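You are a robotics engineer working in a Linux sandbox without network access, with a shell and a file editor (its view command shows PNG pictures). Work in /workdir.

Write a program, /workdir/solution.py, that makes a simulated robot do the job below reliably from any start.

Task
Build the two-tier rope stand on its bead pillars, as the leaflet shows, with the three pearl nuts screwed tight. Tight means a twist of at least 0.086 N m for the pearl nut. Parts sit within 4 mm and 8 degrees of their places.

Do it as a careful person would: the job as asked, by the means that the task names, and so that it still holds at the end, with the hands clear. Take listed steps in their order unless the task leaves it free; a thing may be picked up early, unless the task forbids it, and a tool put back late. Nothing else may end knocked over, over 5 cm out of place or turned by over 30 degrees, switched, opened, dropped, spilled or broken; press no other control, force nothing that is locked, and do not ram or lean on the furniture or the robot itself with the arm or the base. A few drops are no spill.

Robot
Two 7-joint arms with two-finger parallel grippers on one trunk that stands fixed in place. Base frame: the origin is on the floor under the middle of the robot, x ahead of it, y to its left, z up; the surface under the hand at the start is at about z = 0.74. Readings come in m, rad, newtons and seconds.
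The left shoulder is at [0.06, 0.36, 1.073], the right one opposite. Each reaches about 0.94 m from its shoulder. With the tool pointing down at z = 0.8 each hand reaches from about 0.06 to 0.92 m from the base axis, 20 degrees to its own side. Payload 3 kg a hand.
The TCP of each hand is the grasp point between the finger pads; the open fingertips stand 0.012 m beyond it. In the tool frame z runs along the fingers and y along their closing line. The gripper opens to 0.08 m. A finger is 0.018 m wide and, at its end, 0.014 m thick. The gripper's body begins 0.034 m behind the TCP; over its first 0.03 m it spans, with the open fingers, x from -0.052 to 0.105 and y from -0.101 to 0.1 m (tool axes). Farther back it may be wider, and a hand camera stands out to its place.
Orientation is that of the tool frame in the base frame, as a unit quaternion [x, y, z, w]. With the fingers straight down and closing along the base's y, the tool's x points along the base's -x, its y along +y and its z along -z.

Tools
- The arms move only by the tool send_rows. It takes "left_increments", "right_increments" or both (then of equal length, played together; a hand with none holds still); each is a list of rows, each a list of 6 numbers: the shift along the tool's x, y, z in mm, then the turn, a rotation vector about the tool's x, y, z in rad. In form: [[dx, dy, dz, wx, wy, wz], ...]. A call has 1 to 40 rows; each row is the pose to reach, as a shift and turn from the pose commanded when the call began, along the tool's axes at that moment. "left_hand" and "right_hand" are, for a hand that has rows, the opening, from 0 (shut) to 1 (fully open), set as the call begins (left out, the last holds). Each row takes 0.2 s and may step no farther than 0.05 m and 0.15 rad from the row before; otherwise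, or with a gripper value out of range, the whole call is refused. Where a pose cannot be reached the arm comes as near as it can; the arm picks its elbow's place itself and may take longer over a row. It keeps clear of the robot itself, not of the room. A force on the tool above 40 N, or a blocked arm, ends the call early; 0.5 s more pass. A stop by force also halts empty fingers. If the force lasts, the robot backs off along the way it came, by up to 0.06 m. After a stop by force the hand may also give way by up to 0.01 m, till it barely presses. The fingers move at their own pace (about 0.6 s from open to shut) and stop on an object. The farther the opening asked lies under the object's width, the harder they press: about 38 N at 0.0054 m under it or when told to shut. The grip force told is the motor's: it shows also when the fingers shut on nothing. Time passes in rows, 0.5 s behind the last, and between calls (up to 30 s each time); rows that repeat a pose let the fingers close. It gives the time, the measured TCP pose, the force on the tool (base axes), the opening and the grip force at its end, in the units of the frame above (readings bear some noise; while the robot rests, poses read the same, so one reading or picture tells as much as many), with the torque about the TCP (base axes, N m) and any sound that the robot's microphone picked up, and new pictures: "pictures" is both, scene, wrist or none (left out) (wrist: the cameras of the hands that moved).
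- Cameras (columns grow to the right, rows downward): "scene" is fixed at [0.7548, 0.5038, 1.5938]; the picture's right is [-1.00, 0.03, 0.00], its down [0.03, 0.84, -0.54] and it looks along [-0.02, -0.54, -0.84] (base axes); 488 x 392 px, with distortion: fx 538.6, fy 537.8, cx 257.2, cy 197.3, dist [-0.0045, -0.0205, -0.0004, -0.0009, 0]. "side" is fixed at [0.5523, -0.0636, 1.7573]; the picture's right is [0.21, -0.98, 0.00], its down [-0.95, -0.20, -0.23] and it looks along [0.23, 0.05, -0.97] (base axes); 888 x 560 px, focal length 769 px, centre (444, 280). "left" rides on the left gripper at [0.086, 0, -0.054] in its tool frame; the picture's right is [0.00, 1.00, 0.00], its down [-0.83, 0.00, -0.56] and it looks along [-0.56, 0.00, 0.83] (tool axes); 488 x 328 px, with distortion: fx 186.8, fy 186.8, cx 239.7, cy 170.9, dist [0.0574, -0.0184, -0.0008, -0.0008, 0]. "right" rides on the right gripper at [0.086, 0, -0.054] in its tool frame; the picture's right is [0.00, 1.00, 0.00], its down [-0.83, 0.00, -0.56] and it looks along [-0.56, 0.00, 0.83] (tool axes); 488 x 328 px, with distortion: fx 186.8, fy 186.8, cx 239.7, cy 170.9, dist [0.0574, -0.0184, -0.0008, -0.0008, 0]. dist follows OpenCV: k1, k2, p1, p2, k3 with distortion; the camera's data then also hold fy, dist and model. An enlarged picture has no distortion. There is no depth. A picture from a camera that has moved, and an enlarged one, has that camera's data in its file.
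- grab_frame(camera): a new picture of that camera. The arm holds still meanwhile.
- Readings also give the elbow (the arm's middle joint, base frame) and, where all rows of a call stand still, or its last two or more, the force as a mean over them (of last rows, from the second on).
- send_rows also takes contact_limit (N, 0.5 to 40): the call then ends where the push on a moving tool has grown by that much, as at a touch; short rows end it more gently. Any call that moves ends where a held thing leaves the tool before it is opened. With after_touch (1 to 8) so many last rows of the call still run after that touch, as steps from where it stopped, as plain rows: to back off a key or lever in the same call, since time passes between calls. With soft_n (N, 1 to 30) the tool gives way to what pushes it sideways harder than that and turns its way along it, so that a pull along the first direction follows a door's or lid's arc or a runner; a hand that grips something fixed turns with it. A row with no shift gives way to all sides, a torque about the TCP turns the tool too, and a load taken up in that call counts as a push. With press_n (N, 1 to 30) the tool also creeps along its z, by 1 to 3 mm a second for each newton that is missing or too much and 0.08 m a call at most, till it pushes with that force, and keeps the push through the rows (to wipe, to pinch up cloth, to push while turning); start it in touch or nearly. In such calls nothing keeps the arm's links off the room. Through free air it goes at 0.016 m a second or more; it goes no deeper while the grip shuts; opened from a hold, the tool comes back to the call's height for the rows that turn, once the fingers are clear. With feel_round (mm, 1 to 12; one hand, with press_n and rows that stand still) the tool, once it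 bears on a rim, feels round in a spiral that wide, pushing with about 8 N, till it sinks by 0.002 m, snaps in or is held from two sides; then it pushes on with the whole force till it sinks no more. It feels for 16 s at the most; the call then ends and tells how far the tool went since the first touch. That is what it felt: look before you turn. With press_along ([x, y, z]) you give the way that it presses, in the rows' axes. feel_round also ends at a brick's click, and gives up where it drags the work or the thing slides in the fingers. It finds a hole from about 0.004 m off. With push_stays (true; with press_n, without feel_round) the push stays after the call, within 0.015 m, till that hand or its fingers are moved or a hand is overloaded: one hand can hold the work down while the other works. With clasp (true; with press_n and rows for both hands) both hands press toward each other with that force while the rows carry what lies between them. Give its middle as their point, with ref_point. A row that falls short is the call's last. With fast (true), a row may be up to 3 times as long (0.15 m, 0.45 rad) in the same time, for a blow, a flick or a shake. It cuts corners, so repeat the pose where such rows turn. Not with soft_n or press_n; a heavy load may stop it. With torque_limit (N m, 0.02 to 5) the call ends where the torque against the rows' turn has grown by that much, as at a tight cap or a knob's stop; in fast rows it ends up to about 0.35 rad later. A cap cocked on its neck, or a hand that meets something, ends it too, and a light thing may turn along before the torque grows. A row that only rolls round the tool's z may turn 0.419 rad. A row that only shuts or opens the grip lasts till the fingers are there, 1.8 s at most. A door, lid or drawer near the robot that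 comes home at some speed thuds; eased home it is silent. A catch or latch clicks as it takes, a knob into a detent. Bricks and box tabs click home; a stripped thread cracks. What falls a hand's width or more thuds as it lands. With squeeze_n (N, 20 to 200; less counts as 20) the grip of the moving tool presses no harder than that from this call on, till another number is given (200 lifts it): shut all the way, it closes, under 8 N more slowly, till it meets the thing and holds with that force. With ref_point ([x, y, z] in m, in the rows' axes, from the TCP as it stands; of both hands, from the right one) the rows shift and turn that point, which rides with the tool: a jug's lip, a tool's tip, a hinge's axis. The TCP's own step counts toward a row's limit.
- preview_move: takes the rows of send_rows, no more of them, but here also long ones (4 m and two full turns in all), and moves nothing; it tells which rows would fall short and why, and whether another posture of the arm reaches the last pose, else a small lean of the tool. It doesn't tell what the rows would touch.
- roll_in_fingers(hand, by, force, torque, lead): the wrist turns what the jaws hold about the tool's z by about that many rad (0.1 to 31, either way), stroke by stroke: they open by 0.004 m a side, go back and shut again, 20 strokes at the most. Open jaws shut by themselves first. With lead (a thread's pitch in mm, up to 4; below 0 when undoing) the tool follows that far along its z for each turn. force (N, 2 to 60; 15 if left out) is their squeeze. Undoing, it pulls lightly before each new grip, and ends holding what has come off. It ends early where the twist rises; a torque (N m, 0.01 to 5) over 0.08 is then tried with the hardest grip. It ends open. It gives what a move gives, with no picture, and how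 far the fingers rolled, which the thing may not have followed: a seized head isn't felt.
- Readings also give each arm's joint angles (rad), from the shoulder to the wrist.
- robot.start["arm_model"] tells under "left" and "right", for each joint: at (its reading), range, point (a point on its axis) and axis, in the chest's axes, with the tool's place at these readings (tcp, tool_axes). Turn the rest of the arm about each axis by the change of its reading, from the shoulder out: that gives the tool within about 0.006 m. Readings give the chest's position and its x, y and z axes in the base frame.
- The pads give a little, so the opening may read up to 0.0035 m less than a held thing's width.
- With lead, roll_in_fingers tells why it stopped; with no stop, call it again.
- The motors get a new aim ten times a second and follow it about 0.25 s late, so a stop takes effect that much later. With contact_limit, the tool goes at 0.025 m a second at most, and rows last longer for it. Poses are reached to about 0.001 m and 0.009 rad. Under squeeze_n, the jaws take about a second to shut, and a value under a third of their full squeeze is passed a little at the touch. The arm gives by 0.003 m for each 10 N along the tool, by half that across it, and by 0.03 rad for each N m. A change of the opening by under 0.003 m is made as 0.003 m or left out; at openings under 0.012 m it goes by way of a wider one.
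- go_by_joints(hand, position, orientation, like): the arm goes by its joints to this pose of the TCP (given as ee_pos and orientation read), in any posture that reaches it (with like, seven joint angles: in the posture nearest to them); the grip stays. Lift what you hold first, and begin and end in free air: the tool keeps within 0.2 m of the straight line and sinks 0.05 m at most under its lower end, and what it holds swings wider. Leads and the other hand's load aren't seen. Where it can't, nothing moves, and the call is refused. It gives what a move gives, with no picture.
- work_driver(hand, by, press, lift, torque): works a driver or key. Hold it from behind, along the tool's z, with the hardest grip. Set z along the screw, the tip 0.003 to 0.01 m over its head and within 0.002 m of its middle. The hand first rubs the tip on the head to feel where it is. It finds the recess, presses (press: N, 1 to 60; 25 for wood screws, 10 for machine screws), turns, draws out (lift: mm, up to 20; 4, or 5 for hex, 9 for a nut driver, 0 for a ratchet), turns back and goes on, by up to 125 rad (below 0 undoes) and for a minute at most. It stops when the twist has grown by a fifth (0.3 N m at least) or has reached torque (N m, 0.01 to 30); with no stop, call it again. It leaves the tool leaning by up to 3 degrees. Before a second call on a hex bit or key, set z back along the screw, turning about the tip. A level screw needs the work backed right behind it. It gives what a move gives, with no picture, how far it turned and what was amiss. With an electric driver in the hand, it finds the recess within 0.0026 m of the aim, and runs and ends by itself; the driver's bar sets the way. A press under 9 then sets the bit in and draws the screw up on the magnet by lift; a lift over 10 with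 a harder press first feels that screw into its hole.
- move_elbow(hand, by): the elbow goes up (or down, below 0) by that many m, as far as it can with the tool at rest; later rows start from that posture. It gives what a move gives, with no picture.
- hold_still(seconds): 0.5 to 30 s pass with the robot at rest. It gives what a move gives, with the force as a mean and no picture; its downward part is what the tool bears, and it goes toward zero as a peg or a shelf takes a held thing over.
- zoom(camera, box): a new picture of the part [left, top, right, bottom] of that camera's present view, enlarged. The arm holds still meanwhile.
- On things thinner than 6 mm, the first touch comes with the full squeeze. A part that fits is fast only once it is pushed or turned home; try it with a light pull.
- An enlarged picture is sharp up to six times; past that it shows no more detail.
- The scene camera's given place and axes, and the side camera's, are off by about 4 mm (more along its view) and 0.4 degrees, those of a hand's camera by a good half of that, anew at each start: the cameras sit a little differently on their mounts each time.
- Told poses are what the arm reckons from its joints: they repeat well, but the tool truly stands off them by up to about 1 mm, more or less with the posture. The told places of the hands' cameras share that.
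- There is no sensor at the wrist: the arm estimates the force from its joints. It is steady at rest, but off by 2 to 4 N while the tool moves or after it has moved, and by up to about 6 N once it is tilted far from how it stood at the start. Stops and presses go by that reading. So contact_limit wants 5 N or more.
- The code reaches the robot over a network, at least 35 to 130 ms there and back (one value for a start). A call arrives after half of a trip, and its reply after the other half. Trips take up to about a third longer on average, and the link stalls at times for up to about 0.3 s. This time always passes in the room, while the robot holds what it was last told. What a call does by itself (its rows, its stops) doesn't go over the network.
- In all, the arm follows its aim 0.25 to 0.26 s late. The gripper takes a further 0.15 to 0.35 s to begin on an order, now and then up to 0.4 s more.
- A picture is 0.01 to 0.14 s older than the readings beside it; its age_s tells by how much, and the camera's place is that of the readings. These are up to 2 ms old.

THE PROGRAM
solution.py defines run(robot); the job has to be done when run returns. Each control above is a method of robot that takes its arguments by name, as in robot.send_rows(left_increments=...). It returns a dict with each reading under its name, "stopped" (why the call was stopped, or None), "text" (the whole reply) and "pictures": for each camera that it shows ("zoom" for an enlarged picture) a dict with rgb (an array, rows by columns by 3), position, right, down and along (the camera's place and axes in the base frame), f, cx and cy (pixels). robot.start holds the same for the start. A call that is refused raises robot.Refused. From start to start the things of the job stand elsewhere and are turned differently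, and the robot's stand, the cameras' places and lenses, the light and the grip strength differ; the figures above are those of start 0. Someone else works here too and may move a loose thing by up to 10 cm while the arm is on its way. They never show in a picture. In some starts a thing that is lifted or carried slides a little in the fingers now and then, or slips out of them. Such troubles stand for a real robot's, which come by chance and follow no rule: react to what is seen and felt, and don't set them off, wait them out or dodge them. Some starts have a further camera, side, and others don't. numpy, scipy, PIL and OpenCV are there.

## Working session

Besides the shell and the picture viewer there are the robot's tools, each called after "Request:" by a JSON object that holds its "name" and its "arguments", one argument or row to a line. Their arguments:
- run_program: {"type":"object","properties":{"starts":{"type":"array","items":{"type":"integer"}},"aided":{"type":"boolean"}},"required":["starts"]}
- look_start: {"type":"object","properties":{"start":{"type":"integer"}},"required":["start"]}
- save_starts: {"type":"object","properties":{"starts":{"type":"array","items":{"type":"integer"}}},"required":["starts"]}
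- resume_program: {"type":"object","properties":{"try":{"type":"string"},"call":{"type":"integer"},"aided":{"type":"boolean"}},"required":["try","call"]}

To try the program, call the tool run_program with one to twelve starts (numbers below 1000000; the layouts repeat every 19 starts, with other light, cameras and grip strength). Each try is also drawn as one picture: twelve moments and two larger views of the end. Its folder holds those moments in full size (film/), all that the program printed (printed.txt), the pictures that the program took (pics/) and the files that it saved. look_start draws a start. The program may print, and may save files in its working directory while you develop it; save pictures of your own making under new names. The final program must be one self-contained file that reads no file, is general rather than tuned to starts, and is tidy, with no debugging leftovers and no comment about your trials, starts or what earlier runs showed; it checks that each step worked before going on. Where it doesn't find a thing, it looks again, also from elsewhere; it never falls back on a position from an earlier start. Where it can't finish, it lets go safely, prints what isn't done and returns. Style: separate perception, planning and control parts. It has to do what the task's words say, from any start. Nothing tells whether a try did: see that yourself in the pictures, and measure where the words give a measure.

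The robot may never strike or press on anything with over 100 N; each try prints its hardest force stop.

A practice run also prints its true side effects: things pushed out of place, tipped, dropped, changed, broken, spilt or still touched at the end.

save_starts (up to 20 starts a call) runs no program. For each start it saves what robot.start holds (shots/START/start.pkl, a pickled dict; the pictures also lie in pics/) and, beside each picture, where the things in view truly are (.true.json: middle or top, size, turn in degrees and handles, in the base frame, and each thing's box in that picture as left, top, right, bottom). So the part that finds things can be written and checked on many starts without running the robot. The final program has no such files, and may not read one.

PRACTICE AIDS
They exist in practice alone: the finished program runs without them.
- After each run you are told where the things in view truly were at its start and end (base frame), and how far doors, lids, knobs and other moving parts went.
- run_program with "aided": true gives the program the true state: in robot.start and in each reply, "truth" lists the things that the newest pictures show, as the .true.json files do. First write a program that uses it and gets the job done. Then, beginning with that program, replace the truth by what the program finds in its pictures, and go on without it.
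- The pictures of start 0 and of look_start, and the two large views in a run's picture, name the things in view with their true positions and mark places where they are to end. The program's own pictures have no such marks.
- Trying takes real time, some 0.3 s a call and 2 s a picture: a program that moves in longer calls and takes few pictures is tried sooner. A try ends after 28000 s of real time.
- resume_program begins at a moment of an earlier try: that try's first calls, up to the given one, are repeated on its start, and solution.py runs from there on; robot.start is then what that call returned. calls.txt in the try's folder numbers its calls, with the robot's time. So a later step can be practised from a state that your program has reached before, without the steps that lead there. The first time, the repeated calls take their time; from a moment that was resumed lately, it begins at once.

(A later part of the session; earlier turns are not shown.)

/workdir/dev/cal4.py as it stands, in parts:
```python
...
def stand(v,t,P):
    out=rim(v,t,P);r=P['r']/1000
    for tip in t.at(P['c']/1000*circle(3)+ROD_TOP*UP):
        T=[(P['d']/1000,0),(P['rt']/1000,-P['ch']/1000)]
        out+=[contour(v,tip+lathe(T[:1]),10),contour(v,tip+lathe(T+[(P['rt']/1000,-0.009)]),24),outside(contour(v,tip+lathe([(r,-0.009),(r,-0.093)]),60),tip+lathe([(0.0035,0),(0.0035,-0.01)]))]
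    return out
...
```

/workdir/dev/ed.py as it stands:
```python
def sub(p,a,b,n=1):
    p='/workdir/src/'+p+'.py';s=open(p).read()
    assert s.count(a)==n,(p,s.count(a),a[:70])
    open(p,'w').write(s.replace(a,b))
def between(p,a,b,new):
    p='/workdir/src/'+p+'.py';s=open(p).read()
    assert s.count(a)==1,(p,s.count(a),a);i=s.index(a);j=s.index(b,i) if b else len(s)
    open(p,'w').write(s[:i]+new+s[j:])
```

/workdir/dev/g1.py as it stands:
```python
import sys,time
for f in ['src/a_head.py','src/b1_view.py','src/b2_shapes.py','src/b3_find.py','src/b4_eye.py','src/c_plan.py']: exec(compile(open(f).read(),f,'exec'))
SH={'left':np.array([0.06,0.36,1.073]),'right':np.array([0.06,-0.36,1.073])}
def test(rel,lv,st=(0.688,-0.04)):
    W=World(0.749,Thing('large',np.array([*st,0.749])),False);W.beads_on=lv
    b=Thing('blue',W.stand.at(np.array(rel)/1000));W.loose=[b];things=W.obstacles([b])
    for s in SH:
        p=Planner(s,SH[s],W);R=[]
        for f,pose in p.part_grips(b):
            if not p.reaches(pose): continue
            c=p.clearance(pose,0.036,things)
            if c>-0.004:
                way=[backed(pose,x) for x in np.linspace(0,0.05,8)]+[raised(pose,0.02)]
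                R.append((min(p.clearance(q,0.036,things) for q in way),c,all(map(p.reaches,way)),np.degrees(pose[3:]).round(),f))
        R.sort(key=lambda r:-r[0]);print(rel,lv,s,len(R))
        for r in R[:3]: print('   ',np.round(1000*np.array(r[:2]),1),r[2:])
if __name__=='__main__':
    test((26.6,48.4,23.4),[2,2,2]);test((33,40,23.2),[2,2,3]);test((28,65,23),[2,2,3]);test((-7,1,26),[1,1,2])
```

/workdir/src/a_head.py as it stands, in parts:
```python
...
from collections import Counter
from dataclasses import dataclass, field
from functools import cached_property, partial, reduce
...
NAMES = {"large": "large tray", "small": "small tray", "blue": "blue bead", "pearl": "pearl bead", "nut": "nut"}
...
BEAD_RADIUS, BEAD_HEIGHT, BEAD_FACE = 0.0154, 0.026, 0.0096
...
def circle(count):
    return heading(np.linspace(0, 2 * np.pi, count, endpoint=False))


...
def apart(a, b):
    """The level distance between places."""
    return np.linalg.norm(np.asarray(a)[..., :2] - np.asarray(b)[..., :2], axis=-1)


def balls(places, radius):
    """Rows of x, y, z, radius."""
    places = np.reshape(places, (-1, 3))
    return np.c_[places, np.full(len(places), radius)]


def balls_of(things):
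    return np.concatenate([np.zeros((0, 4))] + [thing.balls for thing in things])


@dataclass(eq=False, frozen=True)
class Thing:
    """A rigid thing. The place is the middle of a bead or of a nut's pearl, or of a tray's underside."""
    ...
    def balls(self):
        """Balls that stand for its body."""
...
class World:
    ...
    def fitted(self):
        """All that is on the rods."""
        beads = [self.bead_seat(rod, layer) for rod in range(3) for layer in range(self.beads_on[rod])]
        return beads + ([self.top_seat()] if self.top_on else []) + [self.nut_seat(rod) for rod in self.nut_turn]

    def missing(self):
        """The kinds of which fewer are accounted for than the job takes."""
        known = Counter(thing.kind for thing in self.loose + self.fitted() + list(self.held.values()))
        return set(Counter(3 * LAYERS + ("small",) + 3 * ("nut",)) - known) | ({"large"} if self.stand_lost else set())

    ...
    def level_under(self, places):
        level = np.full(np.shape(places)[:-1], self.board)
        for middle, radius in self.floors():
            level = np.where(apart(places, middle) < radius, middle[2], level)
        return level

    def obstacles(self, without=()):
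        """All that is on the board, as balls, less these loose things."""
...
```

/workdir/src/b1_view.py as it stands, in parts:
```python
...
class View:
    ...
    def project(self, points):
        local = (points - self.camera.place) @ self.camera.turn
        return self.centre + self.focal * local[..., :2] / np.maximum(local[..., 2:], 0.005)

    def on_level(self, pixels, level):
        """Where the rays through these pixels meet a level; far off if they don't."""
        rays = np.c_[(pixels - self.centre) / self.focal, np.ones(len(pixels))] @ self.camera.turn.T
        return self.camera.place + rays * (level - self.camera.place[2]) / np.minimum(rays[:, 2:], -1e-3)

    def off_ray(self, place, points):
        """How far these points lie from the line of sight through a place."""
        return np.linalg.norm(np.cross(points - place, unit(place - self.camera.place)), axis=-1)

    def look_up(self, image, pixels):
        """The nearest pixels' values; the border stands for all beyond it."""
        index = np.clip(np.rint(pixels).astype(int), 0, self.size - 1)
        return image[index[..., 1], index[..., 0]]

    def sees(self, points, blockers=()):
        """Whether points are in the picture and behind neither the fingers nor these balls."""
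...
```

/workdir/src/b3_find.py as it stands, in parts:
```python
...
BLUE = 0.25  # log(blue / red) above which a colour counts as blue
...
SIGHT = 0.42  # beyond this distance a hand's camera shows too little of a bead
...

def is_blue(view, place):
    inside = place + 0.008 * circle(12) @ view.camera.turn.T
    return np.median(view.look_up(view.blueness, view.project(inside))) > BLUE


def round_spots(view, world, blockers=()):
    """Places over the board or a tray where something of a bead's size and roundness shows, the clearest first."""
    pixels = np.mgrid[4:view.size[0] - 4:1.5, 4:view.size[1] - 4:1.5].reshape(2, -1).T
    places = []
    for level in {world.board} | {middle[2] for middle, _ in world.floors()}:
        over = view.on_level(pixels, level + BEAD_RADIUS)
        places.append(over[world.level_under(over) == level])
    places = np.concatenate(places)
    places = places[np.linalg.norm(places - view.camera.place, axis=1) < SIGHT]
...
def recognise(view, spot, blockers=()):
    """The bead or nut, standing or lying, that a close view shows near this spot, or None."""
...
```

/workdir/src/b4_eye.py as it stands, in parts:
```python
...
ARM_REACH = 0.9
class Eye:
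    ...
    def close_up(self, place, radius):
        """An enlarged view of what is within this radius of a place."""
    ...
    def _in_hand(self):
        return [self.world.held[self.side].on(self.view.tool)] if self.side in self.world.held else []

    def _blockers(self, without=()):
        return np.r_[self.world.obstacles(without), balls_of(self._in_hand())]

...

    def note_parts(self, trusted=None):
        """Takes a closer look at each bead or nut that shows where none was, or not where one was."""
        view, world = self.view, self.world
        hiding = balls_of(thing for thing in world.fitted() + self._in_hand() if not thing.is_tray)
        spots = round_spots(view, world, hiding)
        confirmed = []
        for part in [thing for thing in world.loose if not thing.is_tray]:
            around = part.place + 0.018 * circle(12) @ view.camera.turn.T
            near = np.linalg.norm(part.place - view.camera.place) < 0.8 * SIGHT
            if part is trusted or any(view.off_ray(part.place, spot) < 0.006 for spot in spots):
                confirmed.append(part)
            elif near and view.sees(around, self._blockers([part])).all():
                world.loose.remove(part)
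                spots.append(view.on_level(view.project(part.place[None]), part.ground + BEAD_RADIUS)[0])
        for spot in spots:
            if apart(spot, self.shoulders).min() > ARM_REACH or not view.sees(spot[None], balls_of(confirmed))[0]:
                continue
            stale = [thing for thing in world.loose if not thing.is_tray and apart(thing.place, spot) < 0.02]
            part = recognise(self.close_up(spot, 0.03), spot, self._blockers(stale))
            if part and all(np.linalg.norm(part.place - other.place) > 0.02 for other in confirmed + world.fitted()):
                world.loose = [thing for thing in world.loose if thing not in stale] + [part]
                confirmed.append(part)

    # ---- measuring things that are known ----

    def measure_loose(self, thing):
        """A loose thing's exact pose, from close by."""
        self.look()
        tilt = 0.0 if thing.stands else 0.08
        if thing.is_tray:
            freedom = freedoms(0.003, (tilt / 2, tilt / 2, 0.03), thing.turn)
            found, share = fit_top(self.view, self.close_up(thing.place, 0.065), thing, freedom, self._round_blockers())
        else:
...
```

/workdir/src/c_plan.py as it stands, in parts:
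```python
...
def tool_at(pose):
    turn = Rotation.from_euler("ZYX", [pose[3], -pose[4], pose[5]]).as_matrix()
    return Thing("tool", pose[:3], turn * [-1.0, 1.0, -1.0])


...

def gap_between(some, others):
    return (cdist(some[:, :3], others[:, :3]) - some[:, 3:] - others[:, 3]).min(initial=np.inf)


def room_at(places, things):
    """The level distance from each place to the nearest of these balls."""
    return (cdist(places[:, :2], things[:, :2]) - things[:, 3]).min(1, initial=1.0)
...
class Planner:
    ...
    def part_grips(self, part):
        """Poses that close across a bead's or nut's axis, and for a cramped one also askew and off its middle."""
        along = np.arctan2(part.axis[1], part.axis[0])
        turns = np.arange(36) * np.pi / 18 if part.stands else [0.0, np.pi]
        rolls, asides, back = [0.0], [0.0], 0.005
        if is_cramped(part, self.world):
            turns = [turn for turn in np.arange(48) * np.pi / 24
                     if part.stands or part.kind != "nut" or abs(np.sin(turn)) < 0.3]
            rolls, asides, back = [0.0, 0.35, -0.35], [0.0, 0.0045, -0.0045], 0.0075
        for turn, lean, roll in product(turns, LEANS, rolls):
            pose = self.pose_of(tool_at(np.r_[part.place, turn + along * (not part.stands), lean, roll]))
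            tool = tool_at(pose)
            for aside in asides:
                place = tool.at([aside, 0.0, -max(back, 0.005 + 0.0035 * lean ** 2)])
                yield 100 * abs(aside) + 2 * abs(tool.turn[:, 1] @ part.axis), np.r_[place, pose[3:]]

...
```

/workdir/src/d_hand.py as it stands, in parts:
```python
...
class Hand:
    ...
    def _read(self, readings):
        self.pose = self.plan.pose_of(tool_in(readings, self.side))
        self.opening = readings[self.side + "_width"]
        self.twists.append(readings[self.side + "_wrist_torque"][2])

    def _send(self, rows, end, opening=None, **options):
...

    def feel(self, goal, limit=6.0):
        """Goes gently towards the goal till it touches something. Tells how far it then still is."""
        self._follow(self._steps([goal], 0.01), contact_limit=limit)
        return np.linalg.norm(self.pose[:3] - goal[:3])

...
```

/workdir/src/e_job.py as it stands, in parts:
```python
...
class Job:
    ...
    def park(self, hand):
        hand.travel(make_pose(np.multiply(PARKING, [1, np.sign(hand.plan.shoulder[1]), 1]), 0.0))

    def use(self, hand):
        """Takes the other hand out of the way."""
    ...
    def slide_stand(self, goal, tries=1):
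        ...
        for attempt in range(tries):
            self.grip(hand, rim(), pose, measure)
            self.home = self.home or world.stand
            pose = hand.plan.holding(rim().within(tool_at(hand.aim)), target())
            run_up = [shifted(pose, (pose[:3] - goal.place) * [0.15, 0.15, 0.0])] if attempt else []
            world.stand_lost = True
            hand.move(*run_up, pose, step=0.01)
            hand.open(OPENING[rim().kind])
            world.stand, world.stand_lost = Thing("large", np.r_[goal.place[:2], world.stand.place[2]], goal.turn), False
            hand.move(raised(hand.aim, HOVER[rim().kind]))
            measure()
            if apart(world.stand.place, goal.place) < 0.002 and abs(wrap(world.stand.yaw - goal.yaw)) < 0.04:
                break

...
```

```bash
cd /workdir && python3 - <<'E'
import sys;sys.path.insert(0,'dev')
from ed import *
sub('c_plan','''def gap_between(some, others):
    return (cdist(some[:, :3], others[:, :3]) - some[:, 3:] - others[:, 3]).min(initial=np.inf)


''','')
sub('a_head','''@dataclass(eq=False, frozen=True)''','''def gap_between(some, others):
    """The least distance between two sets of balls."""
    return (cdist(some[:, :3], others[:, :3]) - some[:, 3:] - others[:, 3]).min(initial=np.inf)


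@dataclass(eq=False, frozen=True)''')
between('b3_find','def is_blue(','def round_spots','''def is_blue(view, place):
    """Whether much of a bead's disc here is blue; its flat face may glare white."""
    inside = place + np.concatenate([radius * circle(12) for radius in (0.007, 0.0108, 0.0125)]) @ view.camera.turn.T
    return (view.look_up(view.blueness, view.project(inside)) > BLUE).mean() > 0.4


''')
between('b4_eye','    def note_parts(','    # ---- measuring things','''    def note_parts(self, trusted=None):
        """Takes a closer look at each bead or nut that shows where none was, or not where one was."""
        view, world = self.view, self.world
        hiding = balls_of(thing for thing in world.fitted() + self._in_hand() if not thing.is_tray)
        spots = round_spots(view, world, hiding)
        confirmed = []
        for part in [thing for thing in world.loose if not thing.is_tray]:
            shows = any(view.off_ray(part.place, spot) < 0.006 for spot in spots)
            around = part.place + 0.018 * circle(12) @ view.camera.turn.T
            near = np.linalg.norm(part.place - view.camera.place) < 0.8 * SIGHT
            if part is trusted or shows and is_blue(view, part.place) == (part.kind == "blue"):
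                confirmed.append(part)
            elif near and view.sees(around, self._blockers([part])).all():
                world.loose.remove(part)
                spots.append(view.on_level(view.project(part.place[None]), part.ground + BEAD_RADIUS)[0])
        for spot in spots:
            if apart(spot, self.shoulders).min() < ARM_REACH and view.sees(spot[None], balls_of(confirmed))[0]:
                confirmed += self._note_part(spot, confirmed)

    def _note_part(self, spot, confirmed):
        """Adds the part that a close view shows at this spot, if any. In a tray only a missed one is believed."""
        world = self.world
        believed = world.missing() if world.level_under(spot) > world.board else NAMES
        stale = [thing for thing in world.loose if not thing.is_tray and apart(thing.place, spot) < 0.02]
        part = recognise(self.close_up(spot, 0.03), spot, self._blockers(stale)) if believed else None
        certain = world.obstacles(without=[thing for thing in world.loose if thing not in confirmed])
        if part is None or part.kind not in believed or gap_between(part.balls, certain) < -0.008:
            return []
        world.loose = [thing for thing in world.loose if thing not in stale] + [part]
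        return [part]

''')
sub('c_plan','''            turns = [turn for turn in np.arange(48) * np.pi / 24
                     if part.stands or part.kind != "nut" or abs(np.sin(turn)) < 0.3]
            rolls, asides, back = [0.0, 0.35, -0.35], [0.0, 0.0045, -0.0045], 0.0075''','''            turns = [turn for turn in np.arange(72) * np.pi / 36
                     if part.stands or part.kind != "nut" or abs(np.sin(turn)) < 0.3]
            rolls, asides, back = [0.0, 0.35, -0.35], [0.0, 0.004, -0.004, 0.007, -0.007], 0.0075''')
sub('c_plan',"yield 100 * abs(aside) +","yield 3e4 * aside ** 2 +")
sub('d_hand','''        self.opening = readings[self.side + "_width"]
''','''        self.opening = readings[self.side + "_width"]
        self.joints = readings[self.side + "_joint angles"]
''')
sub('d_hand','''    def feel(self, goal''','''    def unwind(self):
        """Takes the arm back to its first posture if many moves have let its shoulder drift; the tool stays."""
        first, tool = self.robot.start[self.side + "_joint angles"], tool_at(self.aim)
        if abs(self.joints[0] - first[0]) > 0.6:
            with suppress(self.robot.Refused):
                self._read(self.robot.go_by_joints(hand=self.side, position=tool.place.tolist(), like=list(first),
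                                                   orientation=Rotation.from_matrix(tool.turn).as_quat().tolist()))
                self.aim = self.pose.copy()

    def feel(self, goal''')
sub('a_head','from dataclasses import','from contextlib import suppress\nfrom dataclasses import')
sub('e_job','''np.sign(hand.plan.shoulder[1]), 1]), 0.0))
''','''np.sign(hand.plan.shoulder[1]), 1]), 0.0))
        hand.unwind()
''')
sub('e_job','''            world.stand, world.stand_lost = Thing("large", np.r_[goal.place[:2], world.stand.place[2]], goal.turn), False
''','''            world.stand, world.stand_lost = goal, False
''')
E
python3 dev/g1.py | grep -A1 left; python3 dev/ph3.py | head -12; (timeout 570 python3 dev/cov2.py [1,1,0] stand > /tmp/c1 2>&1 &) ; timeout 500 python3 dev/cov2.py [2,2,3] stand; cat /tmp/c1
```

```text
(26.6, 48.4, 23.4) [2, 2, 2] left 1628
    [7.1 7.1] (True, array([-120.,   12.,    0.]), np.float64(0.0))
--
(33, 40, 23.2) [2, 2, 3] left 844
    [4.6 4.6] (True, array([-115.,   12.,    0.]), np.float64(2.7755575615628914e-17))
--
(28, 65, 23) [2, 2, 3] left 2210
    [2.6 2.6] (True, array([-115.,   -0.,    0.]), np.float64(1.4700000000000002))
--
(-7, 1, 26) [1, 1, 2] left 1077
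    [-0.2 -0.2] (True, array([55., -0.,  0.]), np.float64(1.4700000000000002))
lost runs/020_start108 166 5.021951811795888
0 169
[[ 0.642  0.686  0.766  0.83   0.861  0.897  0.917]
 [ 0.317  0.887  1.     1.     1.     1.     1.   ]
 [-2.36  -2.047 -0.289  0.37   0.805  1.487  2.153]]
1 0
                        
     o #         # .    
   . .             . .  
   . . o         n . .  
 . . . # #     # # . . n
 n o     # # # #     n n
 n         # #         #
           # #          
           # #          
           o o          
     # # . . . n # #    
         . . . o        
[2, 2, 3] stand time mean 6.3 max 10.3
                        
     . o         o .    
   . .             . .  
   . . o         o . .  
 . . . . .     . . . . .
 n o     . # # . # . . .
 n         # # # #   . n
           . . #       #
           . . #     .  
           . . . . . #  
     # # . . . . . n    
         . . . .        
[1, 1, 0] stand time mean 4.4 max 10.8Traceback (most recent call last):
  File "/workdir/dev/ph3.py", line 24, in <module>
    R=[x for x in res if x[0]==lab];A=np.array([x[1:4] for x in R]);print(lab,len(R));print(np.percentile(A,[0,5,25,50,75,95,100],axis=0).T.round(3))
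                                                                                            ~~~~~~~~~~~~~^^^^^^^^^^^^^^^^^^^^^^^^^^^^^^^^
    return _quantile_unchecked(
        a, q, axis, out, overwrite_input, method, keepdims, weights)
    return _ureduce(a,
                    func=_quantile_ureduce_func,
    ...<5 lines>...
                    overwrite_input=overwrite_input,
                    method=method)
    r = func(a, **kwargs)
    result = _quantile(arr,
                       quantiles=q,
    ...<2 lines>...
                       out=out,
                       weights=wgt)
    slices_having_nans = np.isnan(arr[-1, ...])
                                  ~~~^^^^^^^^^
IndexError: index -1 is out of bounds for axis 0 with size 0
```

```bash
cd /workdir; ls; ls src dev runs | head -100; cat build.sh; wc -l src/*.py; cat dev/inj.py
```

```text
build.sh
dev
old
pics
runs
shots
solution.py
src
start0
view
dev:
cal1.py
cal2.py
cal3.py
cal4.py
collect.py
cov.py
cov2.py
data.py
e1.py
e10.py
e2.py
e3.py
e4.py
e5.py
e6.py
e7.py
e8.py
e9.py
ed.py
g1.py
inj.py
lib0.py
lint.py
m1.py
mont.py
n0.py
n1.py
n2.py
n3.py
nips.py
nutyaw.py
ph.py
ph2.py
ph3.py
ph4.py
pl.py
spy.py
t1.py
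t2.py
t3.py
t4.py
t5.py
t6.py
t7.py
t8.py
t9.py
tile.py

runs:
002_start4
003_start8
004_start8
005_start8
006_start8
007_start8
008_start8
009_start8
010_start8
011_start8
012_start8
013_start8
014_start9
015_start9
016_start0
016_start1
016_start2
016_start3
016_start5
016_start6
017_start10
017_start11
017_start12
017_start13
017_start14
017_start15
017_start16
017_start17
017_start18
017_start20
017_start4
017_start7
018_start0
019_start0
020_start101
020_start102
020_start103
020_start104
020_start105
020_start106
020_start107
020_start108
020_start109
020_start110
020_start111
020_start112
021_start110
022_start110
023_start110
024_start108
#!/bin/sh
# usage: build.sh [extra dev files]
cd /workdir; cat src/a_*.py src/b*.py src/c_*.py src/d_*.py src/e_*.py "$@" > solution.py; python -m pyflakes solution.py 2>/dev/null; python -c "import ast;ast.parse(open('/workdir/solution.py').read())"; wc -l solution.py
  265 src/a_head.py
  200 src/b1_view.py
  109 src/b2_shapes.py
  168 src/b3_find.py
  209 src/b4_eye.py
  341 src/c_plan.py
  126 src/d_hand.py
  430 src/e_job.py
 1848 total

# ---- dev only: emulated slips ----
RNG=np.random.default_rng()
PDROP={'blue':0.3,'pearl':0.4,'small':0.0,'nut':0.7};FR={'blue':(0.6,1),'pearl':(0.6,1),'small':(0.1,1),'nut':(0.6,1)}
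SKIP_SCREW=True
_travel=Hand.travel;DONE=set()
def travel(self,goal,opening=None):
    key=len(self.world.fitted())
    if self.held and traceback.extract_stack(limit=2)[0].name=='aim_at_seat' and key not in DONE:
        DONE.add(key);k=self.held.kind
        if RNG.random()<PDROP[k]:
            poses=self._steps(self.plan.route(self.aim,goal,self.opening,self.held),0.03)
            n=max(int(len(poses)*RNG.uniform(*FR[k]))-3,0)
            if n: self._follow(poses[:n])
            try: self._follow((poses[n:]+poses[-1:]*3)[:5],self.opening+0.03)
            finally:
                r=SPY.grab_frame(camera='scene');SPY.hold_still(seconds=1.5);r=SPY.grab_frame(camera='scene')
                cv2.imwrite(f'drop{key}.png',r['pictures']['scene']['rgb'][...,::-1])
                known=[t.place for t in self.world.loose+self.world.fitted()]
                new=[t for t in SPY.truth if KIND.get(t['name'])==k and (k=='small' or min(np.linalg.norm(np.array(t['centre'])-p) for p in known)>0.012)]
                log('DROP',key,k,self.world.beads_on,[(np.round(1000*(np.array(t['centre'])-self.world.stand.place)).tolist(),t.get('tilt')) for t in new])
                self._follow([self.aim]*2,0.0)
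    _travel(self,goal,opening)
Hand.travel=travel
if SKIP_SCREW:
    def _skip(self,rod): self.world.snug.add(rod);self.world.tight[rod]=0.0
    Job.screw_nut=_skip
```

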